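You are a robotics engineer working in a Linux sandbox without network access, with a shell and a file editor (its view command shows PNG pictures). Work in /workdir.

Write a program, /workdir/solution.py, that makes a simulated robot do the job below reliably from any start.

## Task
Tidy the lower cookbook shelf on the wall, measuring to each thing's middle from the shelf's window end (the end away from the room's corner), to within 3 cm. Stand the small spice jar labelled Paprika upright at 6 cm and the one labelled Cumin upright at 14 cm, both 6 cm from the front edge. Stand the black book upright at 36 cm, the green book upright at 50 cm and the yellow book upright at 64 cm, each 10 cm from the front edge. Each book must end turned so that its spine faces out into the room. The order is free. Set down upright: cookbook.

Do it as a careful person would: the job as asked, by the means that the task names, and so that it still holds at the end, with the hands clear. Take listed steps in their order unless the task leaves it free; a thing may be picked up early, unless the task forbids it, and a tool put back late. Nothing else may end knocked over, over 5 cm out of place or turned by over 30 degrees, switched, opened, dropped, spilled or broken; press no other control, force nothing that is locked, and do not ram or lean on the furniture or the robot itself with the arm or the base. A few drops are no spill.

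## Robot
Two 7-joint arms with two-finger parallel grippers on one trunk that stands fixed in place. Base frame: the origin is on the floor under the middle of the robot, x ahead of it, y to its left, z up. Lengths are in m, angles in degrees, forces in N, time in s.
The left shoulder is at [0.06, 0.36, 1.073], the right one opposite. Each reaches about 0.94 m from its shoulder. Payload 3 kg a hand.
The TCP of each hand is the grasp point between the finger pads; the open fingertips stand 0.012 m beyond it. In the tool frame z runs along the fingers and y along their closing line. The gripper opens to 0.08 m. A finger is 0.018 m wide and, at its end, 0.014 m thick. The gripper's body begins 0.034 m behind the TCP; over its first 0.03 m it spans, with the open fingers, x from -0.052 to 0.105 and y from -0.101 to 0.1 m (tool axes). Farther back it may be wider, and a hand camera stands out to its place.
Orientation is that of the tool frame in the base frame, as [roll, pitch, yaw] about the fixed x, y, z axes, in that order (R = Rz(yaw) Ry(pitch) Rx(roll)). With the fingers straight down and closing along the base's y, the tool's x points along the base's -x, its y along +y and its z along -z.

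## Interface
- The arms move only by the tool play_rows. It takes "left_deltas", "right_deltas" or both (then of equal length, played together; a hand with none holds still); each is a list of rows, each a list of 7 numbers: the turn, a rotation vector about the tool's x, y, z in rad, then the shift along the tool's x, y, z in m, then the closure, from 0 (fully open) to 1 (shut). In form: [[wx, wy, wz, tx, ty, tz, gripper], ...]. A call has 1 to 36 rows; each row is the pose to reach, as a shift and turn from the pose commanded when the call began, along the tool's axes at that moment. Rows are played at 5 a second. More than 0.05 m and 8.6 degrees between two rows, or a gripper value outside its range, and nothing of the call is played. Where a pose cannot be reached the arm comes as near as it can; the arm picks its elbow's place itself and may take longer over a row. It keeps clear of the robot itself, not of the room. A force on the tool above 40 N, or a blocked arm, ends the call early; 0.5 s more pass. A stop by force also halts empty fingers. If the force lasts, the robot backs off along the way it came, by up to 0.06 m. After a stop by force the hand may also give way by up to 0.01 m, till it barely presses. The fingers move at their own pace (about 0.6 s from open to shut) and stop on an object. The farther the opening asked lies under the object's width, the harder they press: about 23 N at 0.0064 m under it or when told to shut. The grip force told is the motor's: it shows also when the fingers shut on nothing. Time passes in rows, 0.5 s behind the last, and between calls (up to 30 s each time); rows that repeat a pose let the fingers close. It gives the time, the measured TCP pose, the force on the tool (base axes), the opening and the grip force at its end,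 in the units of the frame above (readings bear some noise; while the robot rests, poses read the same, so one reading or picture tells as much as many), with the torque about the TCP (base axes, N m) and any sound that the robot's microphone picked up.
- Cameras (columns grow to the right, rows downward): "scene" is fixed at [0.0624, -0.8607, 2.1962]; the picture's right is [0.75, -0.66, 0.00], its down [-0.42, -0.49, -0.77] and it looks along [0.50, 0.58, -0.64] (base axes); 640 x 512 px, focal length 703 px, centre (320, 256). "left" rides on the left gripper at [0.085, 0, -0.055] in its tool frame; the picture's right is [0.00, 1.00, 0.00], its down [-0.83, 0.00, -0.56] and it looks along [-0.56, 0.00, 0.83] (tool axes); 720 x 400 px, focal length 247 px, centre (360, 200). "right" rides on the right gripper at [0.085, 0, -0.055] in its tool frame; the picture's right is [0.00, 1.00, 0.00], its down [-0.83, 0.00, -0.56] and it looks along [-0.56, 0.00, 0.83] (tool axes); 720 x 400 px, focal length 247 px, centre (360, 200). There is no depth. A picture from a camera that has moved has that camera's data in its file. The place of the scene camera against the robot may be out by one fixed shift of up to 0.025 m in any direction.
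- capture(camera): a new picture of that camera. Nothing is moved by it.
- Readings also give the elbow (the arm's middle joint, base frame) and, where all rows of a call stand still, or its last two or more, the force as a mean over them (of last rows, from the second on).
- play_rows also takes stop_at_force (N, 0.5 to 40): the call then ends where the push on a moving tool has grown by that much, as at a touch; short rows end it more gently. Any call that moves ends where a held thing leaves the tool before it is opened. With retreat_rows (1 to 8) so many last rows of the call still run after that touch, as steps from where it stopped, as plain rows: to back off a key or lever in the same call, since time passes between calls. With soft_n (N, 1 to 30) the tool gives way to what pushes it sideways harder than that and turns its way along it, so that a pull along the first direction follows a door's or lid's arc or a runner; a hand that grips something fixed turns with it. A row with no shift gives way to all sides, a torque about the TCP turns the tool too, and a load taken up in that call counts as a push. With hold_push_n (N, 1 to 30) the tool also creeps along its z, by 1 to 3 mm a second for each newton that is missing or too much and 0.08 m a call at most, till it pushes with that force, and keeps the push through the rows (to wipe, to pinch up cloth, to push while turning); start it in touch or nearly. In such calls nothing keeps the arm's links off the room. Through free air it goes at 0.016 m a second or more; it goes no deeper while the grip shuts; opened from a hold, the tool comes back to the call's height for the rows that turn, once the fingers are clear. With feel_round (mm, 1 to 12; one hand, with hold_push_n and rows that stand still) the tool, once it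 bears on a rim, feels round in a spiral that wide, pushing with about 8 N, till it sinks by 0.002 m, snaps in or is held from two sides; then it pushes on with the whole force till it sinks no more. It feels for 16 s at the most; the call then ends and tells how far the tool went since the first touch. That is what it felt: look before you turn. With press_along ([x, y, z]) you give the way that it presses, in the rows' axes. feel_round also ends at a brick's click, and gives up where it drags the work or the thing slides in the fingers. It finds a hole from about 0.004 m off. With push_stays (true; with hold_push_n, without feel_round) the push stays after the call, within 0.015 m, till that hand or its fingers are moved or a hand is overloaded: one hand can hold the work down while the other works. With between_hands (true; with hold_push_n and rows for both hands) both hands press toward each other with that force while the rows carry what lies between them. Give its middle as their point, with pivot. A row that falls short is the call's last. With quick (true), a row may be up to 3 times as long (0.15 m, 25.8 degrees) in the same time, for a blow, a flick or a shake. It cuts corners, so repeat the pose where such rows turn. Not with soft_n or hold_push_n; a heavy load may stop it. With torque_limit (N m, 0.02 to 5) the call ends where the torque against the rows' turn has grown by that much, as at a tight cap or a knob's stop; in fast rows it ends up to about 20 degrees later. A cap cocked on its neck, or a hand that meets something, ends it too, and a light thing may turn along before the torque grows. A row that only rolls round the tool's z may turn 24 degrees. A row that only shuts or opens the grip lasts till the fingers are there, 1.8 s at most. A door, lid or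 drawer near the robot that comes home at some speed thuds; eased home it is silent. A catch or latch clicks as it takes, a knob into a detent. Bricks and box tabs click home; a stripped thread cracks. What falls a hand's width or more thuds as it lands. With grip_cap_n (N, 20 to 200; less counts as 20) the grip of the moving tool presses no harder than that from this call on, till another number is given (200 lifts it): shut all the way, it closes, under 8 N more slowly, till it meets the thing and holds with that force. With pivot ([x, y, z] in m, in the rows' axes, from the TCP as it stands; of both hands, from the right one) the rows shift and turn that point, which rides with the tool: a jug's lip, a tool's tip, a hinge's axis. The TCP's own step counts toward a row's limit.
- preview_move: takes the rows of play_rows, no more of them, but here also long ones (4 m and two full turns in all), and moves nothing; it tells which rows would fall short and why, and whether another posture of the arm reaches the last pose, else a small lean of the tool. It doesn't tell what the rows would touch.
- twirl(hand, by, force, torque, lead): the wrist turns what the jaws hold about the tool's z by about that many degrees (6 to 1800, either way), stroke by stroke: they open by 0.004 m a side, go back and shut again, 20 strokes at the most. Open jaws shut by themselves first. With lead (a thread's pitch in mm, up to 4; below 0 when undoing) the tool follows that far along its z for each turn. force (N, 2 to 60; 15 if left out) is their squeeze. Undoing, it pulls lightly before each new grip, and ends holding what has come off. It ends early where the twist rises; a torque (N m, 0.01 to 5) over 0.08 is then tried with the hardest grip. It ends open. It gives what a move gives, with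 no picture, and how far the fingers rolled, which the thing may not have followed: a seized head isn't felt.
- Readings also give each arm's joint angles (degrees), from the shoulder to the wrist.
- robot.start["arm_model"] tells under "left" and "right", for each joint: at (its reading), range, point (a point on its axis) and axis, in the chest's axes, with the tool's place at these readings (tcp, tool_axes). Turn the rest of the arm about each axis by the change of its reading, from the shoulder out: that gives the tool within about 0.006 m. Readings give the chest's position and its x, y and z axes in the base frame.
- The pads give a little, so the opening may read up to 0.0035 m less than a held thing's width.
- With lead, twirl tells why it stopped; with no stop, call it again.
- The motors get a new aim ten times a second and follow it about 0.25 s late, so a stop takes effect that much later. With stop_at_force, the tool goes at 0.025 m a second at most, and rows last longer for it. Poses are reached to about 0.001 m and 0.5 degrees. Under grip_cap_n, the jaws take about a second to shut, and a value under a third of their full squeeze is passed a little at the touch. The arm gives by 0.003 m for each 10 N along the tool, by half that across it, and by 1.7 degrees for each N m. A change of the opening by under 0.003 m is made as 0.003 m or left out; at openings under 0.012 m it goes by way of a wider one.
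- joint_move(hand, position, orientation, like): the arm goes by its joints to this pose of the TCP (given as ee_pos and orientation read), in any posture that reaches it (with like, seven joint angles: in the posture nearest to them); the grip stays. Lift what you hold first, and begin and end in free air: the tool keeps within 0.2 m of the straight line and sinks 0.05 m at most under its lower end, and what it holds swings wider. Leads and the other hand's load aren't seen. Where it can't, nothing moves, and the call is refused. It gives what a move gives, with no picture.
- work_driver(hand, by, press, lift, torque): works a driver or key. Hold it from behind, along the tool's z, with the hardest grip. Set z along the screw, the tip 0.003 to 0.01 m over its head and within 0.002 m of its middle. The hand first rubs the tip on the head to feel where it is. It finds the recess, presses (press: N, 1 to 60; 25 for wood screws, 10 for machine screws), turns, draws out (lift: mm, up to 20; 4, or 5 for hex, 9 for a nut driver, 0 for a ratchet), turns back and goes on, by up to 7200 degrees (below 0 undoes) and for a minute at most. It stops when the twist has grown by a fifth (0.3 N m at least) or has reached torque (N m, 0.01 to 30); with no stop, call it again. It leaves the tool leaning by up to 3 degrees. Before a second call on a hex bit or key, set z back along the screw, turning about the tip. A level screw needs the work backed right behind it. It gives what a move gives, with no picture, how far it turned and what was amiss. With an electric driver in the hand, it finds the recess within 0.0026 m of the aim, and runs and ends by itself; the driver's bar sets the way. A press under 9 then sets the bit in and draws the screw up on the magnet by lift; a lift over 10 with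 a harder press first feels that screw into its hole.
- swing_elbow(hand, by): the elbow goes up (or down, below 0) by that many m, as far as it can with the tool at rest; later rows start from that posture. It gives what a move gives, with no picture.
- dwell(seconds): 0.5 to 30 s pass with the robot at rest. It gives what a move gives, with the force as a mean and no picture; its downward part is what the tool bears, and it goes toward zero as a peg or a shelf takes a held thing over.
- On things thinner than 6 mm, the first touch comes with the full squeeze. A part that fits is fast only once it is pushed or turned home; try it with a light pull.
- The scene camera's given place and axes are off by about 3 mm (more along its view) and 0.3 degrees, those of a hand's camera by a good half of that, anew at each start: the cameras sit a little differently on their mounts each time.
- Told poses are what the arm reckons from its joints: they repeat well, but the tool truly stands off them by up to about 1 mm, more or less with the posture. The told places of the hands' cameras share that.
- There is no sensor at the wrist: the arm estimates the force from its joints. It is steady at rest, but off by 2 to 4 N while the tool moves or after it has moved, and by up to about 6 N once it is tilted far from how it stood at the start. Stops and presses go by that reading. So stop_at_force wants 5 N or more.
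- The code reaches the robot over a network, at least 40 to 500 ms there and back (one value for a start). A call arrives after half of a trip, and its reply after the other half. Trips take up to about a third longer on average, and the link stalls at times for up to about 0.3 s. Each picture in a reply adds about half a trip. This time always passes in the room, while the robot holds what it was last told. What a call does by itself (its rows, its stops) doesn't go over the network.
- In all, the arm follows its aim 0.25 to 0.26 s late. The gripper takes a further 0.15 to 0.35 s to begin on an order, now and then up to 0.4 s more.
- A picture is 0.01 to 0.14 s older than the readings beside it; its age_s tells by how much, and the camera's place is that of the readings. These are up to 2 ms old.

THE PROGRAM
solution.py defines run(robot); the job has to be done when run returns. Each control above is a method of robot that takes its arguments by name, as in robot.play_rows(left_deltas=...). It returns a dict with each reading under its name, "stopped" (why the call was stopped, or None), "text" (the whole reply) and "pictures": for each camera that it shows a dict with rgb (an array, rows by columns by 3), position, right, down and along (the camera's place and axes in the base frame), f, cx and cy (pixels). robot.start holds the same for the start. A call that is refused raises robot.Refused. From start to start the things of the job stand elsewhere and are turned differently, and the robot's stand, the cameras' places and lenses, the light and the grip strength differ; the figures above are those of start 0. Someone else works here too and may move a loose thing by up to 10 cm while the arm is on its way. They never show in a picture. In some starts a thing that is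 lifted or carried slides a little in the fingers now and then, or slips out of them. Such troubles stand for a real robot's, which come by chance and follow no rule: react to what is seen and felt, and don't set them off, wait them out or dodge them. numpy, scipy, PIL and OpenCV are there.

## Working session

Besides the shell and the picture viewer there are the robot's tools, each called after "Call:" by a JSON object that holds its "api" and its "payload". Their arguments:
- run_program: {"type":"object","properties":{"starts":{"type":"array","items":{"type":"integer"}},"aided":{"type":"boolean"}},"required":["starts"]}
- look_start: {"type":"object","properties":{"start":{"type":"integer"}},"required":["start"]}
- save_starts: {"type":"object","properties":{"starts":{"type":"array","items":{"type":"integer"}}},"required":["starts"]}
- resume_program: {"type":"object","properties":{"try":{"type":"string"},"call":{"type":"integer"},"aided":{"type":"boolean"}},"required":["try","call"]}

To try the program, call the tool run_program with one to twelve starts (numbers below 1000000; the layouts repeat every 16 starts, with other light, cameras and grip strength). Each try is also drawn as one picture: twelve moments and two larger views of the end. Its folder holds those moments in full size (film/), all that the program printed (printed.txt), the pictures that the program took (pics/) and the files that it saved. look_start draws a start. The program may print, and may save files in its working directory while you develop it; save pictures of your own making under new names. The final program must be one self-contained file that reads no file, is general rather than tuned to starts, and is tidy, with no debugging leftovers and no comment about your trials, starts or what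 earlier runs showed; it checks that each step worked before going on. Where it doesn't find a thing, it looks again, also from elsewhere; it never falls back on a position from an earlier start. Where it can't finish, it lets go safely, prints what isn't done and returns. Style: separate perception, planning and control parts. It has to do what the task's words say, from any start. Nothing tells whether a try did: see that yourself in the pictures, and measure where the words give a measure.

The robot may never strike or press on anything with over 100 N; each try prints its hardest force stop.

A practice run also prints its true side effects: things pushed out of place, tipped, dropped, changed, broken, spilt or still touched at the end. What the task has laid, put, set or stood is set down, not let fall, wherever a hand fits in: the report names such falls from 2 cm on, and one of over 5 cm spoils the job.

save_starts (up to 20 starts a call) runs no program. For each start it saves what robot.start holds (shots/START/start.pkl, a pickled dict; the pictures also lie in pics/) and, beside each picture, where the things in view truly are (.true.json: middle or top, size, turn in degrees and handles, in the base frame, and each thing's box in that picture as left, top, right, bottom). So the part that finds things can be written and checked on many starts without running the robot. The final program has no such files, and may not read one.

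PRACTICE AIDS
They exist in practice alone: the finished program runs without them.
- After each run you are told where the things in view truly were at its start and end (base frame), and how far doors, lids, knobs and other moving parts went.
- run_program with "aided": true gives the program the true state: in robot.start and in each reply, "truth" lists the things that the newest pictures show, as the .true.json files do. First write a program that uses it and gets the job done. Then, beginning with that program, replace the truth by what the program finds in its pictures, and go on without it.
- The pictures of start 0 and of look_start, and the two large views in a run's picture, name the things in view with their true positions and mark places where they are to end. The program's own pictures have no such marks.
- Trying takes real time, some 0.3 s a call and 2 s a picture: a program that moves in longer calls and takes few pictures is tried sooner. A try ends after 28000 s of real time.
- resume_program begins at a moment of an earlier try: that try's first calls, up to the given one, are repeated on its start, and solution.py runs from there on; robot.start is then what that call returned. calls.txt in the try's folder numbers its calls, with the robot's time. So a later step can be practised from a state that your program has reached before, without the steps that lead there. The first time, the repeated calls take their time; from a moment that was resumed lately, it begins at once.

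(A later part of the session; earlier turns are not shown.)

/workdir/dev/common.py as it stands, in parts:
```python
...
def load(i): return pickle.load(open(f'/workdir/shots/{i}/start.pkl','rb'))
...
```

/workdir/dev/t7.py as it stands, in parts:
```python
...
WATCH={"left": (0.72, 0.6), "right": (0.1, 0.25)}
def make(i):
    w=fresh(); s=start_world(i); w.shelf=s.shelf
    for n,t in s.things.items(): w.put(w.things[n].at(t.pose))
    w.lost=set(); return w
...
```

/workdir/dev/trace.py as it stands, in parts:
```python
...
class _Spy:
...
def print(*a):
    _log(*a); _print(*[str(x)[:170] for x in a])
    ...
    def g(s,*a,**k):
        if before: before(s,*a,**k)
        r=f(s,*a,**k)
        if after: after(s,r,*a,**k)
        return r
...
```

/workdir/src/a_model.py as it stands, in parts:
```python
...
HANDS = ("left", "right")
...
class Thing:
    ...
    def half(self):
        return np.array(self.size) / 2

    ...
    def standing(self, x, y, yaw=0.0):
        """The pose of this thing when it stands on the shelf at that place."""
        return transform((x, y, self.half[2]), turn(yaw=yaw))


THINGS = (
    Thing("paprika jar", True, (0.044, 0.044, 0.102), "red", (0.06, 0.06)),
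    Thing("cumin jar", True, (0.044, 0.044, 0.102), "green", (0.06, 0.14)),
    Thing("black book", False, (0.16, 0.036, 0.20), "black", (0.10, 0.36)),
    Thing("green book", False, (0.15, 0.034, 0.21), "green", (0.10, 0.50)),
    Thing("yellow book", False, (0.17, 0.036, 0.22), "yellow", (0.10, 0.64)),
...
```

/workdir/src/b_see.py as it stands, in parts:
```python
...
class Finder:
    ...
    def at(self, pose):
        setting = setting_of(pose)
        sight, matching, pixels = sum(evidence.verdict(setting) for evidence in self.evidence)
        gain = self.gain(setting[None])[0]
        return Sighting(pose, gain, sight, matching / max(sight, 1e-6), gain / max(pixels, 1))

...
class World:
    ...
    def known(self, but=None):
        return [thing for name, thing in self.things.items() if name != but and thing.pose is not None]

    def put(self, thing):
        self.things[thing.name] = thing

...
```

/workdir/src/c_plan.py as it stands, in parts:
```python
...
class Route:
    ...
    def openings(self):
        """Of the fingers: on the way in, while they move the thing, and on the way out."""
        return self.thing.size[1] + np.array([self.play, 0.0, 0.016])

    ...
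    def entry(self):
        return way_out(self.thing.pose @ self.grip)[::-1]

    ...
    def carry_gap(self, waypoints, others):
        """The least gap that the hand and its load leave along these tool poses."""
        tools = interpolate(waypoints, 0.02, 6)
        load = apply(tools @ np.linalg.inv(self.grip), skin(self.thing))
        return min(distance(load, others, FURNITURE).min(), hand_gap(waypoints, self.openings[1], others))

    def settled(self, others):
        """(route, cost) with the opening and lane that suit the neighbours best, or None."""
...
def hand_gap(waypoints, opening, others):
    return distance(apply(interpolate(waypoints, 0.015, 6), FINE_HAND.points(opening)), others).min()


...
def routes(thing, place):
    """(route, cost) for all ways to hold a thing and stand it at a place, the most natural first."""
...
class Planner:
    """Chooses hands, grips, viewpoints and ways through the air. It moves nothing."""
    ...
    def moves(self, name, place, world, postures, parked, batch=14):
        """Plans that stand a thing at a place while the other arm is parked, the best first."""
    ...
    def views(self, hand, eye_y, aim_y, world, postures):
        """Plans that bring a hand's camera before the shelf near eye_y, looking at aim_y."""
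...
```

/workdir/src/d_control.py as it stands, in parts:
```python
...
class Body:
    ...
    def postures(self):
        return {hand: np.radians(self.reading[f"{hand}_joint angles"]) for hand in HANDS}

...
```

```bash
cd /workdir; cat src/b_see.py
```

```text
# ======================================================================================
# Perception
# ======================================================================================

# How well each colour goes with each kind of surface, from 0 (if not named) to 1.
SURFACES = {
    "room": {"pale": 0.9, "wood": 0.7, "black": 0.5, "yellow": 0.3, "green": 0.1, "red": 0.2},
    "wall": {"pale": 1.0, "black": 0.4, "wood": 0.2, "yellow": 0.2},
    "board": {"wood": 1.0, "black": 0.4, "red": 0.1, "yellow": 0.1},
    "pages": {"pale": 1.0, "black": 0.5, "green": 0.4, "yellow": 0.5, "wood": 0.2},
    "black cover": {"black": 1.0, "pale": 0.3, "green": 0.3},
    "green cover": {"green": 1.0, "black": 0.4, "pale": 0.3, "yellow": 0.3},
    "yellow cover": {"yellow": 1.0, "black": 0.3, "pale": 0.3, "wood": 0.3, "red": 0.3},
    "black title": {"black": 1.0, "pale": 1.0},
    "green title": {"green": 1.0, "pale": 1.0, "black": 0.4, "yellow": 0.3},
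    "yellow title": {"yellow": 1.0, "wood": 0.9, "black": 0.9, "pale": 0.3},
    "red lid": {"red": 1.0, "black": 0.2},
    "green lid": {"green": 1.0, "black": 0.3},
    "red glass": {"red": 1.0, "pale": 0.8, "yellow": 0.6, "wood": 0.4, "black": 0.4},
    "green glass": {"wood": 0.9, "pale": 0.9, "yellow": 0.8, "black": 0.5},
}
LID_HEIGHT = 0.023
WALL_TINT = (1.13, 1.0, 0.81)
GOOD_MATCH = 0.55        # the share of a cover or lid that must show its colour
STAYING = 3000           # pixels of evidence that it takes to move an estimate by a metre
SQUARENESS = 12          # and to turn a book by a degree
WALL_SHADE = 0.004       # the strip of the board that is lost in the shade at the wall


def white_balanced(rgb):
    """The picture, smoothed, with its pale parts brought to the usual tint of the walls."""
    image = cv2.GaussianBlur(rgb.astype(np.float32), (0, 0), 0.7)
    red, green, blue = cv2.split(image)
    pale = image[(blue > 0.53 * green) & (green > 0.6 * red) & (red > 115) & (red < 240)]
    return image * np.float32(WALL_TINT / np.median(pale / pale[:, 1:2], axis=0) if len(pale) > 2000 else 1)


def colour_shares(rgb):
    """How much each pixel looks like each colour, from 0 to 1. Ratios make it proof against shade."""
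    def ramp(value, none, full):
        return np.clip((value - none) / (full - none), 0, 1)

    r, g, b = cv2.split(np.log(white_balanced(rgb) + 8))
    warm, sunny, dark = r - g, g - b, ramp(np.maximum(r, g), 4.7, 4.1)
    green = ramp(warm - 0.3 * sunny * dark, 0.02, -0.16) * ramp(sunny, 0.0, 0.15)
    red = ramp(warm - sunny, 0.4, 0.8)
    orange, vivid = ramp(warm - 0.29 * sunny, 0.21, 0.29), sunny - 0.16 * dark
    wood, yellow = orange * ramp(vivid, 0.3, 0.6), (1 - orange) * ramp(vivid, 0.4, 0.65)
    rest, dull = (1 - green) * (1 - red), 1 - wood - yellow
    return {"green": green, "red": red, "wood": rest * wood, "yellow": rest * yellow,
            "black": rest * dull * dark, "pale": rest * dull * (1 - dark)}


def prism(outline, bottom, top):
    """The sides and the top of an upright prism, as quads that run anticlockwise seen from outside."""
    low, high = (np.column_stack([outline, np.full(len(outline), z)]) for z in (bottom, top))
    sides = np.stack([low, np.roll(low, -1, 0), np.roll(high, -1, 0), high], 1)
    return sides, np.array([high[[i, i + 1, -i - 2, -i - 1]] for i in range(len(outline) // 2 - 1)])


def block(low, high):
    (x0, y0, z0), (x1, y1, z1) = low, high
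    return prism([(x0, y0), (x1, y0), (x1, y1), (x0, y1)], z0, z1)


def surfaces(thing):
    """A thing's quads in its own frame, by kind of surface. All but the last kind show its colour."""
    if not thing.is_jar:
        (front, fore_edge, back, spine), (top,) = block(-thing.half, thing.half)
        margins = [spine * (1, 0.2, 1) + (0, side * thing.half[1], 0) for side in (-0.8, 0.8)]
        return {f"{thing.colour} cover": np.array([front, back, *margins]),
                f"{thing.colour} title": np.array([spine * (1, 0.6, 1)]), "pages": np.array([top, fore_edge])}
    angles = np.linspace(0, 2 * np.pi, 10, endpoint=False)
    ring, top = thing.half[0] * np.column_stack([np.cos(angles), np.sin(angles)]), thing.half[2]
    return {f"{thing.colour} lid": np.vstack(prism(ring, top - LID_HEIGHT, top)),
            f"{thing.colour} glass": prism(ring, -top, top - LID_HEIGHT)[0]}


BOARD_QUADS = np.vstack(block((0, 0, -SHELF_THICKNESS), (SHELF_DEPTH - WALL_SHADE, SHELF_LENGTH, 0)))
WALL_QUADS = block((SHELF_DEPTH, -0.2, 0), (1, SHELF_LENGTH + 0.2, 0.3))[0][[3]]


class View:
    """One picture. Quads and points are given to it in the base frame."""

    def __init__(self, picture, balls):
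        self.height, self.width = picture["rgb"].shape[:2]
        self.eye = np.array(picture["position"])
        self.axes = np.array([picture[name] for name in ("right", "down", "along")])
        self.focal, self.centre = picture["f"], np.array([picture["cx"], picture["cy"]])
        self.shares = colour_shares(picture["rgb"])
        self.fits = {name: sum(weight * self.shares[colour] for colour, weight in colours.items())
                     for name, colours in SURFACES.items()}
        self.clear = self._clear_of(balls)

    def _clear_of(self, balls):
        """1 where none of the balls (x, y, z, radius) that cover the robot is in the way."""
        rows, columns = self.height // 4, self.width // 4
        pixels = 4 * grid(np.arange(rows), np.arange(columns))[:, ::-1] + 2
        rays = unit(np.column_stack([(pixels - self.centre) / self.focal, np.ones(len(pixels))])) @ self.axes
        offsets = balls[:, :3] - self.eye
        ranges = np.linalg.norm(offsets, axis=1)
        outside = ranges > balls[:, 3]
        margins = (np.arccos(np.clip(rays @ unit(offsets[outside]).T, -1, 1))
                   - np.arcsin(balls[outside, 3] / ranges[outside])).min(1, initial=1.0)
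        return (cv2.resize(margins.reshape(rows, columns), (self.width, self.height)) > 0).astype(np.float32)

    def sample(self, image, points):
        """The image's values where the points appear, 0 for those out of view."""
        local = (points - self.eye) @ self.axes.T
        column, row = np.moveaxis(local[..., :2] / np.maximum(local[..., 2:], 1e-3) * self.focal + self.centre, -1, 0)
        inside = (column >= 0) & (column < self.width) & (row >= 0) & (row < self.height)
        return inside * image[(row * inside).astype(int), (column * inside).astype(int)]

    def _scanlines(self, quads, most):
        """Cuts the quads that face the camera into level strips: (quad, row, left, right, height)."""
        corners = (quads.reshape(-1, 4, 3) - self.eye) @ self.axes.T
        edges = np.cross(np.roll(corners, -1, 1), corners)
        depths = corners[..., 2]
        rows = corners[..., 1] / np.maximum(depths, 1e-6) * self.focal + self.centre[1]
        before = depths.min(1) > 0
        first = np.clip(np.where(before, rows.min(1), 0), 0, self.height)
        last = np.clip(np.where(before, rows.max(1), self.height), 0, self.height)
        shown = np.flatnonzero(((edges[:, 0] * corners[:, 2]).sum(1) > 0) & (last > first) & (depths.max(1) > 0))
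        count = int(min(most, (last - first)[shown].max(initial=0) + 1))
        heights = (last - first)[shown, None] / count
        rows = first[shown, None] + heights * (np.arange(count) + 0.5)
        a, b, c = edges[shown].transpose(2, 1, 0)[..., None]
        crossing = self.centre[0] - (b * (rows - self.centre[1]) + c * self.focal) / np.where(a == 0, -1e-12, a)
        left = np.clip(np.where(a > 0, crossing, 0).max(0), 0, self.width)
        right = np.clip(np.where(a > 0, self.width, crossing).min(0), left, self.width)
        return shown, rows, left, right, heights

    def mask(self, quads, margin=0):
        mask = np.zeros((self.height, self.width), np.uint8)
        for rows, left, right in zip(*self._scanlines(quads, self.height)[1:4]):
            outline = np.column_stack([np.append(left, right), np.tile(rows, 2)])[np.tile(right > left, 2)]
            if len(outline):
                cv2.fillConvexPoly(mask, cv2.convexHull(outline.astype(np.int32)), 1)
        return cv2.dilate(mask, np.ones((2 * margin + 1,) * 2, np.uint8)) > 0

    def tabulate(self, evidence):
        """Running sums along the rows of an image, as total() wants them."""
        return np.pad(np.cumsum(evidence * self.clear, 1, dtype=np.float32), ((0, 0), (1, 0)))

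    def total(self, table, quads, most=400):
        """The sum of a tabulated image over the quads, for each of a stack of sets of quads."""
        shown, rows, left, right, heights = self._scanlines(quads, most)
        at_left, at_right = (map_coordinates(table, [rows - 0.5, ends], order=1, mode="nearest")
                             for ends in (left, right))
        return np.bincount(shown // quads.shape[1], ((at_right - at_left) * heights).sum(1), len(quads))


def placed(poses, quads):
    """The quads at each of a stack of poses."""
    return apply(poses[..., None, :, :], quads)


def upright_poses(settings):
    """Poses for rows of (x, y, z, yaw)."""
    poses = np.tile(np.eye(4), (len(settings), 1, 1))
    poses[:, :3, :3] = Rotation.from_euler("z", settings[:, 3:], degrees=True).as_matrix()
    poses[:, :3, 3] = settings[:, :3]
    return poses


def setting_of(pose):
    return np.append(pose[:3, 3], heading(pose))


def climb(score, setting, steps, levels=3):
    """The nearest peak of a score over (x, y, z, yaw), and its height. A step of 0 stays put."""
    strides = ([0, -1, 1, -2, 2], [0, -1, 1, -2, 2], [0, -1, 1], [0, -1, 1])
    moves = grid(*(step * np.array(stride) if step else [0] for step, stride in zip(steps, strides)))
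    for _ in range(levels):
        for _ in range(10):
            scores = score(setting + moves)
            setting = setting + moves[scores.argmax()]
            if scores.argmax() == 0:
                break
        moves = moves / 2.5
    return setting, scores.max()


def search_shelf(views):
    """The pose, among all within reach, at which a wooden board best stands out from pale walls."""
    along = [(x, y, side, 0) for y in np.linspace(0.04, SHELF_LENGTH - 0.04, 9)
             for x, side in ((0, -1), (SHELF_DEPTH, 1))]
    ends = [(x, y, 0, side) for x in np.linspace(0.04, SHELF_DEPTH - 0.04, 5)
            for y, side in ((0, -1), (SHELF_LENGTH, 1))]
    x, y, across, beyond = np.array(along + ends).T
    inner = np.column_stack([x - 0.035 * across, y - 0.035 * beyond, 0 * x])
    outer = np.column_stack([np.minimum(x + 0.045 * across, SHELF_DEPTH), y + 0.045 * beyond, 0.045 * (across > 0)])
    ahead, aside, yaw = grid(np.arange(0.35, 0.95, 0.025), np.arange(-0.9, 0.1, 0.025), np.arange(-75, 76, 3)).T
    cos, sin = np.cos(np.radians(yaw)), np.sin(np.radians(yaw))
    poses = upright_poses(np.column_stack([cos * ahead - sin * aside, sin * ahead + cos * aside,
                                           np.full(len(yaw), SHELF_HEIGHT), yaw]))
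    scores = np.zeros(len(poses))
    for view, height in itertools.product(views, (0, SHELF_SPACING)):
        if view.eye[2] > SHELF_HEIGHT + height + 0.1:
            wood, pale = (cv2.blur(view.shares[colour] * view.clear, (7, 7)) for colour in ("wood", "pale"))
            scores += (view.sample(wood, apply(poses, inner + (0, 0, height)))
                       * view.sample(pale, apply(poses, outer + (0, 0, height)))).mean(1)
    return poses[scores.argmax()]


def fit_shelf(views, pose):
    """The shelf's pose near a guess, and how much of the board there is wood rather than wall."""
    tables = [view.tabulate(view.shares["wood"] - view.shares["pale"]) for view in views]
    middle = transform((SHELF_DEPTH / 2, SHELF_LENGTH / 2, 0))
    quads = BOARD_QUADS - middle[:3, 3]

    def score(settings):
        return sum(view.total(table, placed(upright_poses(settings), quads)) for view, table in zip(views, tables))

    setting, best = climb(score, setting_of(pose @ middle), (0.012, 0.012, 0, 1.5), levels=5)
    pose = upright_poses(setting[None])[0] @ np.linalg.inv(middle)
    area = sum(view.total(view.tabulate(view.shares["wood"] + view.shares["pale"]),
                          placed(pose[None], BOARD_QUADS))[0] for view in views)
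    return pose, best / (area + 500)


class Evidence:
    """What one view says about where a thing stands, given the shelf and the other things."""

    def __init__(self, view, shelf, thing, others):
        self.view, self.shelf, self.thing, self.others = view, shelf, thing, others
        self.surfaces = surfaces(thing)
        self.eye = apply(np.linalg.inv(shelf), view.eye[None])[0]
        rival = view.fits["room"]
        for kind, quads in (("wall", WALL_QUADS), ("board", BOARD_QUADS)):
            rival = np.where(view.mask(placed(shelf, quads)), view.fits[kind], rival)
        self.outlines = []
        for other in others:
            masks = {kind: view.mask(placed(shelf @ other.pose, quads), margin=2)
                     for kind, quads in surfaces(other).items()}
            for kind, mask in masks.items():
                rival = np.where(mask, np.maximum(rival, view.fits[kind]), rival)
            self.outlines.append(np.logical_or.reduce(list(masks.values())))
        own = view.shares[thing.colour]
        self.gains = {kind: np.minimum(view.fits[kind] - rival, own) for kind in self.surfaces}
        self.tables = {}

    def _hiders(self, settings):
        """For each setting, one bit for each other thing that stands nearer to the camera."""
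        bits = np.zeros(len(settings), int)
        for i, other in enumerate(self.others):
            x, y = other.pose[:2, 3]
            beside = np.abs(settings[:, 1] - y) > 0.8 * (other.half[1] + self.thing.half[1])
            nearer = np.abs(settings[:, 1] - self.eye[1]) > abs(y - self.eye[1])
            bits += np.where(beside, nearer, settings[:, 0] > x) << i
        return bits

    def _unhidden(self, bits):
        hidden = [outline for i, outline in enumerate(self.outlines) if bits >> i & 1]
        return ~np.logical_or.reduce(hidden) if hidden else np.ones_like(self.view.clear)

    def gain(self, settings, most):
        """How many more pixels are explained with the thing at each setting than without it."""
        poses, hiders = self.shelf @ upright_poses(settings), self._hiders(settings)
        gain = np.zeros(len(settings))
        for bits, (kind, quads) in itertools.product(np.unique(hiders), self.surfaces.items()):
            if (bits, kind) not in self.tables:
                self.tables[bits, kind] = self.view.tabulate(self.gains[kind] * self._unhidden(bits))
            gain[hiders == bits] += self.view.total(self.tables[bits, kind], placed(poses[hiders == bits], quads), most)
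        return gain

    def verdict(self, setting):
        """How much of its cover or lid is in view at a setting, and how much of that has its colour.
        Both are counted in spines, or lids, seen face on; the latter also in pixels."""
        pose = self.shelf @ upright_poses(setting[None])
        quads = placed(pose, np.vstack(list(self.surfaces.values())[:-1]))
        unhidden = self._unhidden(self._hiders(setting[None])[0])
        face = self.thing.size[1] * (LID_HEIGHT if self.thing.is_jar else self.thing.size[2])
        offset = pose[0, :3, 3] - self.view.eye
        stretch = max(unit(offset) @ self.view.axes[2], 0.4) ** -3     # toward the picture's edge
        pixels = face * stretch * (self.view.focal / np.linalg.norm(offset)) ** 2
        seen, coloured = (self.view.total(self.view.tabulate(image), quads)[0]
                          for image in (unhidden, unhidden * self.view.shares[self.thing.colour]))
        return np.array([seen / pixels, coloured / pixels, coloured])


@dataclass(frozen=True, eq=False)
class Sighting:
    pose: np.ndarray
    gain: float              # pixels that it explains
    sight: float             # how much of it is in view: 1 for a spine, or a lid, seen face on
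    match: float             # the share of that which has the thing's colour
    novelty: float           # the share of that again which nothing else accounts for

    def convinces(self, match=GOOD_MATCH):
        return self.sight > 0.5 and self.match > match


class Finder:
    """Looks for one standing thing in some views."""

    def __init__(self, views, shelf, thing, others):
        self.thing = thing
        self.evidence = [Evidence(view, shelf, thing, others) for view in views]

    def gain(self, settings, most=400):
        return sum(evidence.gain(settings, most) for evidence in self.evidence)

    def at(self, pose):
        setting = setting_of(pose)
        sight, matching, pixels = sum(evidence.verdict(setting) for evidence in self.evidence)
        gain = self.gain(setting[None])[0]
        return Sighting(pose, gain, sight, matching / max(sight, 1e-6), gain / max(pixels, 1))

    def near(self, pose, turning):
        """The best sighting near a pose. As far as the views can't tell, it is there and square."""
        spine = transform((0 if self.thing.is_jar else -self.thing.half[0], 0, 0))
        guess = setting_of(pose @ spine)

        def score(settings):
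            middles = (upright_poses(settings) @ np.linalg.inv(spine))[:, :3, 3]
            doubt = STAYING * np.linalg.norm((settings - guess)[:, :2], axis=1) + SQUARENESS * np.abs(settings[:, 3])
            return self.gain(np.column_stack([middles, settings[:, 3]])) - doubt

        best, _ = climb(score, guess, (0.006, 0.003, 0, 3 if turning and not self.thing.is_jar else 0))
        return self.at(upright_poses(best[None])[0] @ np.linalg.inv(spine))

    def anywhere(self, count=3, between=(0, SHELF_LENGTH)):
        """Sightings at the most promising places on the shelf, or on a stretch of it."""
        half = self.thing.half
        settings = grid(np.arange(half[0] - 0.02, SHELF_DEPTH - half[0] + 0.01, 0.012),
                        np.arange(*np.clip(between, 0.01, SHELF_LENGTH), 0.012), half[2:],
                        [0] if self.thing.is_jar else np.arange(-60, 61, 12))
        gains, found = self.gain(settings, most=6), []
        while len(found) < count and gains.max() > 0:
            best = settings[gains.argmax()]
            found.append(self.near(upright_poses(best[None])[0], turning=True))
            gains[np.linalg.norm((settings - best) * (1, 1, 0, 0.001), axis=1) < 0.03] = 0
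        return found


@dataclass(eq=False)
class World:
    """Where the shelf and the things are, as far as the pictures tell."""
    things: dict
    lost: set                # names of things not seen yet, or not seen where they were
    shelf: np.ndarray = None

    def known(self, but=None):
        return [thing for name, thing in self.things.items() if name != but and thing.pose is not None]

    def put(self, thing):
        self.things[thing.name] = thing

    def supposing(self, thing):
        """A copy of the world in which one thing stands elsewhere."""
        return replace(self, things={**self.things, thing.name: thing})

    def _finder(self, views, name):
        others = [other for other in self.known(but=name) if other.name not in self.lost]
        return Finder(views, self.shelf, self.things[name], others)

    def find_shelf(self, views):
        """Finds the shelf, or measures it anew. Returns whether the views show it."""
        pose, match = (None, 0.0) if self.shelf is None else fit_shelf(views, self.shelf)
        if match < 0.5:
            pose, match = fit_shelf(views, search_shelf(views))
        if match >= 0.5:
            self.shelf = pose
        return match >= 0.5

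    def survey(self, views):
        """Finds all things in wide views. As they hide each other, a lenient pass comes first."""
        for match, thing in itertools.product((0.3, GOOD_MATCH), sorted(THINGS, key=lambda thing: thing.is_jar)):
            finder, last_pose = self._finder(views, thing.name), self.things[thing.name].pose
            sightings = finder.anywhere() + ([] if last_pose is None else [finder.near(last_pose, turning=True)])
            best = max((s for s in sightings if s.convinces(match)), default=None,
                       key=lambda s: s.gain - SQUARENESS * abs(heading(s.pose)))
            if best is None:
                self.lost.add(thing.name)
            else:
                self.lost.discard(thing.name)
                self.put(thing.at(best.pose))

    def align(self, views, name, within):
        """Corrects a thing's place by a close view. Returns whether it was within that distance."""
        thing = self.things[name]
        sighting = self._finder(views, name).near(thing.pose, turning=False)
        if not sighting.convinces() or apart(sighting.pose, thing.pose) > within:
            return False
        self.put(thing.at(sighting.pose))
        return True

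    def stirred(self, views, name):
        """Whether the views show that a thing is no longer where it was."""
        thing, finder = self.things[name], self._finder(views, name)
        here = finder.at(thing.pose)
        if here.sight > 1 and here.match < 0.35:
            return True
        if here.sight > 1:
            sightings = [finder.near(thing.pose, turning=False)]
        elif here.sight * here.match < 0.25:
            sightings = finder.anywhere(1, between=thing.pose[1, 3] + np.array([-0.11, 0.11]))
        else:
            return False
        return any(there.convinces() and there.novelty > 0.5 and here.gain < 0.6 * there.gain
                   and apart(there.pose, thing.pose) > 0.02 for there in sightings)
```

```bash
cd /workdir; cat dev/build.sh dev/trace.py dev/t7.py; ls runs dev
```

```text
#!/bin/sh
cd /workdir
python3 - "$@" <<'PY'
import sys
parts=[open(f'src/{n}.py').read().strip() for n in ('a_model','b_see','c_plan','d_control')]
s='\n\n\n'.join(parts)+'\n'
if 'dev' in sys.argv: s+=open('dev/trace.py').read()
open('solution.py','w').write(s)
PY


import json as _json, time as _time
LOG=[]; STATE={}
def _true_things(truth, shelf):
    out={}
    for t in truth:
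        if 'centre' not in t or 'size' not in t: continue
        name=t['name']
        if name=='cookbook': name={0.2:'black book',0.21:'green book',0.22:'yellow book'}.get(t['size'][2])
        if name in [T.name for T in THINGS]:
            p=apply(np.linalg.inv(shelf),np.array([t['centre']]))[0]
            if p[2]<0.3: out[name]=(p,(t['yaw']+90-heading(shelf)+180)%360-180,t['tilt'])
    return out
class _Spy:
    def __init__(s,r):
        s.r=r; s.start=r.start; s.Refused=r.Refused; s.last=r.start; s.n=0; s.seen={}; STATE['spy']=s
        for t in r.start.get('truth',[]):
            if t['name']=='lower cookbook shelf': STATE['shelf']=transform(t['top'],turn(yaw=t['yaw']-90))@transform((-0.11,-0.44,0))
    def __getattr__(s,k):
        def f(**kw):
            try: rep=getattr(s.r,k)(**kw)
            except s.Refused as e:
                print('   REFUSED',k,e); raise
            S=STATE.get('shelf',STATE['tidier'].world.shelf)
            if k=='capture':
                s.n+=1; c=kw['camera']; p=rep['pictures'][c]; tr=rep.get('truth',[])
                LOG.append(dict(n=s.n,cam=c,pos=list(map(float,p['position'])),truth=tr,t=s.last['t'],w=s.last.get(c+'_grip_width'),gf=s.last.get(c+'_grip_force'),
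                                reading={a:v for a,v in s.last.items() if a.startswith(HANDS)},shelf=None if STATE['tidier'].world.shelf is None else STATE['tidier'].world.shelf.tolist(),
                                things={t.name:t.pose.tolist() for t in STATE['tidier'].world.known()}))
                _json.dump(LOG,open('log.json','w'))
                ch=[]
                for n,(q,yaw,tl) in (_true_things(tr,S) if tr else {}).items():
                    v='%s(%.3f %.3f %.3f y%.0f t%.0f)'%(n[:3],*q,yaw,tl)
                    o=s.seen.get(n)
                    if o is None or np.abs(o[0]-q).max()>0.0015 or abs(o[2]-tl)>0: ch.append(v); s.seen[n]=(q,yaw,tl)
                _log('   %d pic'%s.n,c,*ch)
            elif k=='preview_move': _log('      preview',rep['text'][:400])
            else:
                s.n+=1; s.last=rep; h=kw.get('hand') or ('left' if 'left_deltas' in kw else 'right')
                P=np.array(rep[h+'_ee_pos']); P=apply(np.linalg.inv(S),P[None])[0] if S is not None else P
                snd=[v for a,v in rep.items() if ('sound' in a or 'heard' in a) and v]
                if snd: print('sound',snd)
                _log('   %d'%s.n,k[:5],h,'t%.0f'%rep['t'],'(%.3f %.3f %.3f)'%tuple(P),'F',rep[h+'_contact_force'],'w',rep[h+'_grip_width'],rep[h+'_grip_force'],[round(v) for v in rep[h+'_joint angles']],(rep['stopped'] or '')[:250],*snd)
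            return rep
        return f
_print=print
def _log(*a):
    with open('trace.txt','a') as f: _print(*a,file=f)
def print(*a):
    _log(*a); _print(*[str(x)[:170] for x in a])
def _wrap(cls,name,before=None,after=None):
    f=getattr(cls,name)
    def g(s,*a,**k):
        if before: before(s,*a,**k)
        r=f(s,*a,**k)
        if after: after(s,r,*a,**k)
        return r
    setattr(cls,name,g)
def _mv(s,plan):
    r=plan.route; g=r.entry[-1]
    print('MOVE',r.thing.name[:3],plan.hand,'c%.1f p%.0f y%.0f %s z%.3f d%.3f'%(plan.cost,np.degrees(np.arcsin(-g[2,2])),np.degrees(np.arctan2(g[1,2],g[0,2])),'up' if g[2,0]>0 else 'down',g[2,3],r.grip[0,3]+r.thing.half[0]),'' if np.allclose(r.target[:2,3],r.thing.goal) else 'ASIDE %s'%r.target[:2,3].round(3))
def _desc(t): return '%s(%.0f %.0f%s)'%(t.name[:3],*(1000*t.pose[:2,3]),'' if t.is_jar else ' y%.0f'%heading(t.pose))
_wrap(Tidier,'__init__',after=lambda s,r,*a:STATE.update(tidier=s))
_wrap(Tidier,'move',before=_mv)
_wrap(World,'survey',after=lambda s,r,v:print('SURVEY',*[_desc(t) for t in s.known()],*sorted(s.lost)))
_wrap(World,'align',after=lambda s,r,v,n,**k:_log('      align',r,_desc(s.things[n])))
_run=run
def run(robot):
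    t=_time.time(); _run(_Spy(robot)); print('END cpu %.0f real %.0f'%(_time.process_time(),_time.time()-t))
"""offline: whole job with one random disturbance"""
from replay import *
from t4 import true_world as start_world
WATCH={"left": (0.72, 0.6), "right": (0.1, 0.25)}
def make(i):
    w=fresh(); s=start_world(i); w.shelf=s.shelf
    for n,t in s.things.items(): w.put(w.things[n].at(t.pose))
    w.lost=set(); return w
def disturb(w,name,rng,margin=.004):
    T=w.things[name]
    for _ in range(500):
        a=rng.uniform(0,6.283); d=rng.uniform(.03,.1); x,y=T.pose[:2,3]+d*np.array([np.cos(a),np.sin(a)])
        N=T.at(T.standing(x,y,0 if T.is_jar else rng.choice([0,rng.uniform(-15,15)]))); pts=apply(N.pose,skin(N))
        if x<(0.022 if T.is_jar else .055) or not .025<y<.855 or pts[:,0].max()>.218: continue
        if distance(pts,w.known(but=name),FURNITURE).min()<margin: continue
        if min(distance(apply(o.pose,skin(o)),[N],()).min() for o in w.known(but=name))<margin: continue
        w.put(N); return
def simulate(w,st,hook=None):
    P=Planner(st); q={h:np.radians(st[h+'_joint angles']) for h in HANDS}; parked={}; log=[]
    def park(h):
        v=P.views(h,*WATCH[h],w,q)
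        if not v: log.append('NOVIEW'+h); return False
        q[h]=parked[h]=v[0].postures[-1]; return True
    if not (park('right') and park('left')): return False,log
    fails=0; focus=None
    for k in range(20):
        if all(in_place(t) for t in w.known()): return True,log
        if hook and hook(w,log): park('right'); park('left')
        pl=P.next_moves(sorted([t.name for t in w.known() if not in_place(t)],key=lambda n:n!=focus),w,q,parked)
        if not pl:
            fails+=1; log.append('none')
            if fails>1: return False,log
            park('right'); park('left'); continue
        focus,pl=pl; p=pl[0]; o=other_hand(p.hand)
        if np.abs(q[o]-parked[o]).max()>.1: park(o); continue
        r=p.route; s=p.postures[-1:]
        for tp in interpolate(r.waypoints(),0.05,10): s,_=P.arms[p.hand].solve((w.shelf@tp)[None],s,8)
        q[p.hand]=s[0]; w.put(r.thing.at(r.target) if not r.thing.is_jar else r.thing.at(r.thing.standing(*r.target[:2,3])))
        log.append(r.thing.name[:3]+p.hand[0].upper()+('' if np.allclose(r.target[:2,3],r.thing.goal) else '>' if isinstance(r,Push) else '*')+'%.1f'%p.cost)
    return False,log
if __name__=='__main__':
  for seed in eval(sys.argv[1]):
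    rng=np.random.default_rng(seed); i=seed%16; w=make(i); stage=int(rng.integers(5)); done=[]
    for T in THINGS[:stage]: w.put(T.at(T.standing(*T.goal)))
    name=THINGS[stage if rng.random()<.7 else int(rng.integers(5))].name; disturb(w,name,rng); d=[desc(t) for t in w.known()]
    t=time.time(); ok,log=simulate(w,load(i))
    print(seed,i,'ok ' if ok else 'BAD',name[:3],' '.join(log),'%.0fs'%(time.time()-t),'' if ok else ' '.join(d),flush=True)
dev:
aid_world.py
build.sh
col.npy
common.py
ctl.py
data.py
e1.py
e2.py
e3.py
env.py
kin.py
p1.py
p2.py
p3.py
p4.py
p5.py
p6.py
p7.py
p8.py
plotpx.py
px.npy
q1.py
q10.py
q11.py
q12.py
q13.py
q2.py
q3.py
q4.py
q5.py
q6.py
q7.py
q8.py
q9.py
replay.py
spheres.py
stats.py
t1.py
t2.py
t3.py
t4.py
t5.py
t6.py
t7.py
trace.py

runs:
003_start5
004_start0
005_start0
006_start5
007_start5
008_start5
009_start1
009_start11
009_start12
009_start2
009_start3
009_start6
010_start4
010_start7
011_start10
011_start13
011_start14
011_start15
011_start21
011_start37
011_start8
011_start9
012_start8
013_start101
013_start102
013_start103
013_start104
013_start107
013_start108
013_start112
013_start113
013_start114
013_start115
```

```bash
cd /workdir; dev/build.sh dev; cat dev/replay.py dev/t4.py; OMP_NUM_THREADS=1 timeout 560 python3 dev/t7.py 16,22,62,68
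```

```text
"""Rebuild the program's views from a run folder (needs log.json)."""
import sys; sys.path[:0]=['/workdir/dev']
from data import *
import time
for f in ('a_model','b_see','c_plan'):
    exec(compile(open(f'/workdir/src/{f}.py').read(),f,'exec'))
_arms={}
def arms():
    if not _arms:
        s=load(0); _arms.update({h:Arm(s,h) for h in HANDS})
    return _arms
def fresh(): return World({t.name:t for t in THINGS},{t.name for t in THINGS})
def pics(run):
    log=json.load(open(f'/workdir/runs/{run}/log.json'))
    files=sorted(f for f in glob.glob(f'/workdir/runs/{run}/pics/*.png') if not os.path.basename(f).startswith('000'))
    start=int(re.search(r'start(\d+)',run).group(1))
    try: S=true_shelf(start)
    except Exception: S=true_shelf(start%16)
    out={}; state={}
    for f,e in zip(files,log):
        state={**state,**true_things(e['truth'],S)}
        out[e['n']]=dict(e,file=f,true=dict(state),S=S)
    return out
def view_of(e):
    p=read_pic(e['file']); r=e['reading']; assert np.abs(p['position']-e['pos']).max()<2e-4
    B=np.vstack([arms()[h].cover(np.radians(r[h+'_joint angles']),transform(r[h+'_ee_pos'],turn(*r[h+'_orientation'])),r[h+'_grip_width']) for h in HANDS])
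    v=View(p,B); v.p=p; return v
def world_of(e):
    w=fresh(); w.shelf=np.array(e['shelf'])
    for n,P in e['things'].items(): w.put(w.things[n].at(np.array(P))); w.lost.discard(n)
    return w
CC={'green':(0,200,0),'red':(255,0,0),'wood':(150,80,30),'yellow':(255,255,0),'black':(0,0,120),'pale':(220,220,220)}
def class_image(v): return (sum(v.shares[k][...,None]*np.array(c) for k,c in CC.items())*(0.5+0.5*v.clear[...,None])).clip(0,255).astype(np.uint8)
def overlay(v,w,classes=False):
    a=class_image(v) if classes else v.p['rgb'].copy()
    q={**v.p,'cx':v.p['cx']-.5,'cy':v.p['cy']-.5}
    for T in w.known(): draw_box(a,q,w.shelf@T.pose,-T.half,T.half,(255,0,255),1)
    draw_box(a,q,w.shelf,np.array((0,0,-.018)),np.array((.22,.88,0)),(0,255,255),1)
    return a
def desc(t): return '%s(%.0f %.0f%s)'%(t.name[:3],*(1000*t.pose[:2,3]),'' if t.is_jar else ' y%.0f'%heading(t.pose))
def sdesc(s): return '(%.0f %.0f y%.0f) gain %.0f sight %.2f match %.2f nov %.2f'%(*(1000*s.pose[:2,3]),heading(s.pose),s.gain,s.sight,s.match,s.novelty)
def shelf_err(S,T):
    d=np.linalg.inv(T)@S; m=apply(d,np.array([[.11,.44,0]]))[0]-(.11,.44,0)
    return np.append(m*1000,heading(d)).round(1)
def tool_of(p):
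    R=np.array([p['right'],p['down'],p['along']]).T@np.array([[0,1,0],[-.829,0,-.559],[-.559,0,.829]])
    return transform(p['position']-R@np.array([.085,0,-.055]),R)
_view_of=view_of
def view_of(e):
    if 'reading' in e: return _view_of(e)
    p=read_pic(e['file']); f=FINGER+(0,e['w']/2,0,0); f=np.vstack([f,f*(1,-1,1,1)])
    v=View(p,np.column_stack([apply(tool_of(p),f[:,:3]),f[:,3]])); v.p=p; return v
def survey_pairs(run):
    P=pics(run); ns=sorted(P)
    if 'reading' not in P[ns[0]]: return P,[ns[:2],ns[-2:]]
    L=open(f'/workdir/runs/{run}/trace.txt').read().split('\n'); out=[]
    for i,l in enumerate(L):
        if l.startswith('SURVEY') and 'pic left' in L[i-2]: out.append([int(L[i-2].split()[0]),int(L[i-1].split()[0])])
    return P,out
def true_world(e,shelf):
    w=fresh(); w.shelf=shelf; D=np.linalg.inv(shelf)@e['S']
    for n,(c,yaw,tl) in e['true'].items():
        T=w.things[n]; w.put(T.at(D@T.standing(*c[:2],0 if T.is_jar else yaw))); w.lost.discard(n)
    return w
def errs(w,e):
    out=[]
    for n,T in w.things.items():
        if T.pose is None or n not in e['true']: out.append('%13s'%'-'); continue
        c,yaw,tl=e['true'][n]; q=np.linalg.inv(e['S'])@w.shelf@T.pose; d=(q[:2,3]-c[:2])*1000
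        out.append('%4.0f%4.0f%4s'%(*d,'' if T.is_jar else '%.0f'%(heading(q)-yaw))+' L'[n in w.lost])
    return '|'.join(out)
from common import *
import time
exec(open('src/a_model.py').read()+open('src/c_plan.py').read())
np.set_printoptions(precision=0,suppress=True,linewidth=200)
class W:
    def known(s,but=None): return [t for n,t in s.things.items() if n!=but and t.pose is not None]
def true_world(i):
    w=W(); w.shelf=true_shelf(i); w.things={}
    for t,xy in zip(THINGS[2:],((0.085,0.603),(0.08,0.689),(0.09,0.779))): w.things[t.name]=t.at(t.standing(*xy))
    for c in ('scene','left','right'):
        for t in json.load(open(f'shots/{i}/pics/000_{c}.true.json'))['things']:
            for T in THINGS[:2]:
                if T.name==t['name']: w.things[T.name]=T.at(T.standing(*apply(np.linalg.inv(w.shelf),np.array([t['centre']]))[0,:2]))
    return w
if __name__=='__main__':
  for i in map(int,sys.argv[1:]):
    s=load(i); P=Planner(s); w=true_world(i); q={h:np.radians(s[h+'_joint angles']) for h in HANDS}
    print('== start',i); parked={}
    def watch(h):
        t=time.time(); v=P.views(h,*dict(left=(0.72,0.6),right=(0.1,0.25))[h],w,q)
        if not v: print('NO VIEW'); return
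        T=np.linalg.inv(w.shelf)@P.arms[h].tool(v[0].postures[-1])[0]; q[h]=parked[h]=v[0].postures[-1]
        if len(sys.argv)<5: print('  view',h,round(v[0].cost,2),np.degrees(q[h]),apply(T,CAMERA_IN_TOOL[None])[0]*100,'up',T[2,0]>0,round(time.time()-t,1))
    watch('right'); watch('left'); last=None
    for T in THINGS:
        t=time.time(); pl=P.moves(T.name,T.goal,w,q,parked)
        if not pl: print(T.name,'NO PLAN'); w.things[T.name]=T.at(T.standing(*T.goal)); continue
        p=pl[0]; r=p.route; g=r.entry[-1]; e=r.exit[0]
        if last and last!=p.hand: watch(last)
        last=p.hand
        st=p.postures[-1:]; a=P.arms[p.hand]; sl=99; ag=9
        for tp in interpolate(r.waypoints(),0.05,10): st,_=a.solve((w.shelf@tp)[None],st,8); sl=min(sl,a.slack(st)[0]); ag=min(ag,a.agility(st)[0])
        print(' ',T.name[:6],p.hand,round(p.cost,2),'p%.0f y%.0f->%.0f up %d z %.3f d %.3f'%(np.degrees(np.arcsin(-g[2,2])),np.degrees(np.arctan2(g[1,2],g[0,2])),np.degrees(np.arctan2(e[1,2],e[0,2])),g[2,0]>0,g[2,3],r.grip[0,3]+T.half[0]),np.degrees(p.postures[-1]),'sl %.0f/%.0f ag %.3f/%.3f'%(a.slack(p.postures).min(),sl,a.agility(p.postures).min(),ag),round(time.time()-t,1))
        q[p.hand]=st[0]
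        w.things[T.name]=T.at(r.target)
16 0 BAD bla yelL>3.6 greL>2.2 blaL1.8 none none 59s pap(60 60) cum(60 140) bla(130 633 y4) gre(80 689 y0) yel(90 779 y0)
22 6 BAD gre none none 48s pap(60 60) cum(60 140) bla(100 360 y0) gre(129 660 y0) yel(90 779 y0)
62 14 BAD gre blaR1.8 greR>1.5 none none 38s pap(60 60) cum(60 140) bla(85 603 y0) gre(66 725 y0) yel(90 779 y0)
68 4 BAD bla yelL>3.6 greL>2.1 blaL1.1 none none 51s pap(60 60) cum(60 140) bla(103 640 y0) gre(80 689 y0) yel(90 779 y0)
```

```bash
cd /workdir; cat > dev/t8.py <<'E'
from t7 import *
def setup(i,spec):
    w=make(i)
    for T,s in zip(THINGS,spec): w.put(T.at(T.standing(s[0]/1000,s[1]/1000,*s[2:])))
    return w
def why(i,spec,name,place):
    w=setup(i,spec); st=load(i); P=Planner(st); q={h:np.radians(st[h+'_joint angles']) for h in HANDS}
    for h in ('right','left'): q[h]=P.views(h,*WATCH[h],w,q)[0].postures[-1]
    R=routes(w.things[name],np.array(place)); others=w.known(but=name)
    for r,c in R:
        s=r.settled(others); g=r.entry[-1]
        print(type(r).__name__,'p%.0f up%d z%.3f d%.3f'%(np.degrees(np.arcsin(-g[2,2])),g[2,0]>0,g[2,3],r.grip[0,3]+r.thing.half[0]),'c%.2f'%c,
          'entry %.0f exit %.0f carry %.0f'%(1000*hand_gap(r.entry,r.thing.size[1]+.013,others),1000*hand_gap(r.exit,r.openings[2],others),1000*r.carry_gap(r.carry,others)), s and round(s[1],2))
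    print([(p.hand,round(p.cost,1)) for p in P.moves(name,place,w,q,q)])
if __name__=='__main__':
    why(6,[(60,60),(60,140),(100,360),(129,660),(90,779)],'green book',(.1,.5))
    why(6,[(60,60),(60,140),(100,360),(129,660),(90,779)],'yellow book',(.123,.779))
    why(6,[(60,60),(60,140),(100,360),(129,660),(123,779)],'green book',(.1,.5))
E
OMP_NUM_THREADS=1 python3 dev/t8.py
```

```text
Route p-0 up1 z0.100 d0.029 c0.03 entry -1 exit 20 carry -1 None
Route p8 up1 z0.100 d0.025 c0.15 entry -1 exit 20 carry -1 None
Route p-0 up1 z0.100 d0.023 c0.21 entry -1 exit 21 carry -1 None
Route p8 up1 z0.100 d0.019 c0.33 entry -1 exit 21 carry -1 None
Route p-0 up1 z0.100 d0.017 c0.39 entry -1 exit 23 carry -1 None
Route p8 up1 z0.100 d0.013 c0.51 entry -1 exit 24 carry -1 None
Route p15 up1 z0.150 d0.023 c0.51 entry -1 exit 20 carry -1 None
Route p10 up0 z0.130 d0.025 c0.63 entry -1 exit 20 carry -1 None
Route p15 up1 z0.150 d0.017 c0.69 entry -1 exit 21 carry -1 None
Route p22 up1 z0.165 d0.019 c0.72 entry -1 exit 20 carry -1 None
Route p10 up0 z0.130 d0.019 c0.81 entry -1 exit 21 carry -1 None
Route p15 up1 z0.150 d0.011 c0.87 entry -1 exit 23 carry -1 None
Route p22 up0 z0.140 d0.019 c0.87 entry -1 exit 20 carry -1 None
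Route p22 up1 z0.165 d0.013 c0.90 entry -1 exit 21 carry -1 None
Route p30 up1 z0.170 d0.013 c0.93 entry -1 exit 21 carry -1 None
Route p10 up0 z0.130 d0.013 c0.99 entry -1 exit 23 carry -1 None
Route p22 up0 z0.140 d0.013 c1.05 entry -1 exit 21 carry -1 None
Route p40 up0 z0.192 d0.023 c1.06 entry -1 exit 21 carry -1 None
Route p34 up0 z0.188 d0.021 c1.10 entry -1 exit 21 carry -1 None
Route p28 up0 z0.180 d0.019 c1.11 entry -1 exit 20 carry -1 None
Route p40 up0 z0.192 d0.017 c1.24 entry -1 exit 24 carry -1 None
Route p34 up0 z0.188 d0.015 c1.28 entry -1 exit 23 carry -1 None
Route p28 up0 z0.180 d0.013 c1.29 entry -1 exit 22 carry -1 None
Route p40 up0 z0.192 d0.011 c1.42 entry -1 exit 26 carry -1 None
[]
Route p-0 up1 z0.100 d0.029 c0.03 entry 30 exit 21 carry 3 0.75
Route p8 up1 z0.100 d0.025 c0.15 entry 30 exit 22 carry 4 0.69
Route p-0 up1 z0.100 d0.023 c0.21 entry 30 exit 27 carry 4 0.66
Route p8 up1 z0.100 d0.019 c0.33 entry 30 exit 28 carry 4 0.6
Route p-0 up1 z0.100 d0.017 c0.39 entry 30 exit 30 carry 4 0.58
Route p8 up1 z0.100 d0.013 c0.51 entry 30 exit 30 carry 4 0.53
Route p15 up1 z0.160 d0.023 c0.57 entry 30 exit 20 carry -1 None
Route p10 up0 z0.130 d0.025 c0.63 entry 30 exit 21 carry 1 None
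Route p15 up1 z0.160 d0.017 c0.75 entry 30 exit 23 carry -1 None
Route p22 up1 z0.175 d0.019 c0.78 entry 29 exit 21 carry -2 None
Route p10 up0 z0.130 d0.019 c0.81 entry 30 exit 27 carry 2 None
Route p22 up0 z0.140 d0.019 c0.87 entry 30 exit 21 carry 1 None
Route p15 up1 z0.160 d0.011 c0.93 entry 30 exit 24 carry -0 None
Route p22 up1 z0.175 d0.013 c0.96 entry 30 exit 23 carry -1 None
Route p30 up1 z0.180 d0.013 c0.99 entry 23 exit 7 carry -2 None
Route p10 up0 z0.130 d0.013 c0.99 entry 30 exit 30 carry 2 None
Push p-0 up1 z0.100 d-0.016 c1.00 entry 30 exit 30 carry 12 0.0
Push p10 up1 z0.100 d-0.016 c1.00 entry 30 exit 30 carry 12 0.0
Push p20 up1 z0.100 d-0.016 c1.00 entry 30 exit 30 carry 12 0.0
Route p22 up0 z0.140 d0.013 c1.05 entry 30 exit 27 carry 1 None
Route p40 up0 z0.202 d0.023 c1.12 entry 30 exit 5 carry -9 None
Route p34 up0 z0.198 d0.021 c1.16 entry 30 exit 16 carry -4 None
Route p28 up0 z0.190 d0.019 c1.17 entry 30 exit 22 carry -3 None
Route p40 up0 z0.202 d0.017 c1.30 entry 30 exit 10 carry -7 None
Route p34 up0 z0.198 d0.015 c1.34 entry 30 exit 20 carry -3 None
Route p28 up0 z0.190 d0.013 c1.35 entry 30 exit 27 carry -3 None
Route p40 up0 z0.202 d0.011 c1.48 entry 30 exit 15 carry -3 None
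[('right', np.float64(1.5)), ('right', np.float64(1.9)), ('left', np.float64(2.3)), ('left', np.float64(2.5)), ('right', np.float64(2.6)), ('right', np.float64(2.7)), ('left', np.float64(2.7)), ('left', np.float64(3.0)), ('right', np.float64(3.0)), ('left', np.float64(3.0)), ('right', np.float64(3.2)), ('left', np.float64(3.3)), ('left', np.float64(3.8)), ('left', np.float64(4.1))]
Route p-0 up1 z0.100 d0.029 c0.03 entry -1 exit 20 carry -1 None
Route p8 up1 z0.100 d0.025 c0.15 entry -1 exit 20 carry -1 None
Route p-0 up1 z0.100 d0.023 c0.21 entry -1 exit 21 carry -1 None
Route p8 up1 z0.100 d0.019 c0.33 entry -1 exit 21 carry -1 None
Route p-0 up1 z0.100 d0.017 c0.39 entry 1 exit 23 carry 1 None
Route p8 up1 z0.100 d0.013 c0.51 entry 2 exit 24 carry 2 None
Route p15 up1 z0.150 d0.023 c0.51 entry -1 exit 20 carry -1 None
Route p10 up0 z0.130 d0.025 c0.63 entry -1 exit 20 carry -1 None
Route p15 up1 z0.150 d0.017 c0.69 entry -1 exit 21 carry -1 None
Route p22 up1 z0.165 d0.019 c0.72 entry -1 exit 20 carry -1 None
Route p10 up0 z0.130 d0.019 c0.81 entry -1 exit 21 carry -1 None
Route p15 up1 z0.150 d0.011 c0.87 entry 0 exit 23 carry 0 None
Route p22 up0 z0.140 d0.019 c0.87 entry -1 exit 20 carry -1 None
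Route p22 up1 z0.165 d0.013 c0.90 entry -1 exit 21 carry -1 None
Route p30 up1 z0.170 d0.013 c0.93 entry -1 exit 21 carry -1 None
Route p10 up0 z0.130 d0.013 c0.99 entry 1 exit 23 carry 1 None
Route p22 up0 z0.140 d0.013 c1.05 entry -1 exit 21 carry -1 None
Route p40 up0 z0.192 d0.023 c1.06 entry -1 exit 21 carry -1 None
Route p34 up0 z0.188 d0.021 c1.10 entry -1 exit 21 carry -1 None
Route p28 up0 z0.180 d0.019 c1.11 entry -1 exit 20 carry -1 None
Route p40 up0 z0.192 d0.017 c1.24 entry -1 exit 24 carry -1 None
Route p34 up0 z0.188 d0.015 c1.28 entry -1 exit 23 carry -1 None
Route p28 up0 z0.180 d0.013 c1.29 entry -1 exit 22 carry -1 None
Route p40 up0 z0.192 d0.011 c1.42 entry -1 exit 26 carry -1 None
[]
```

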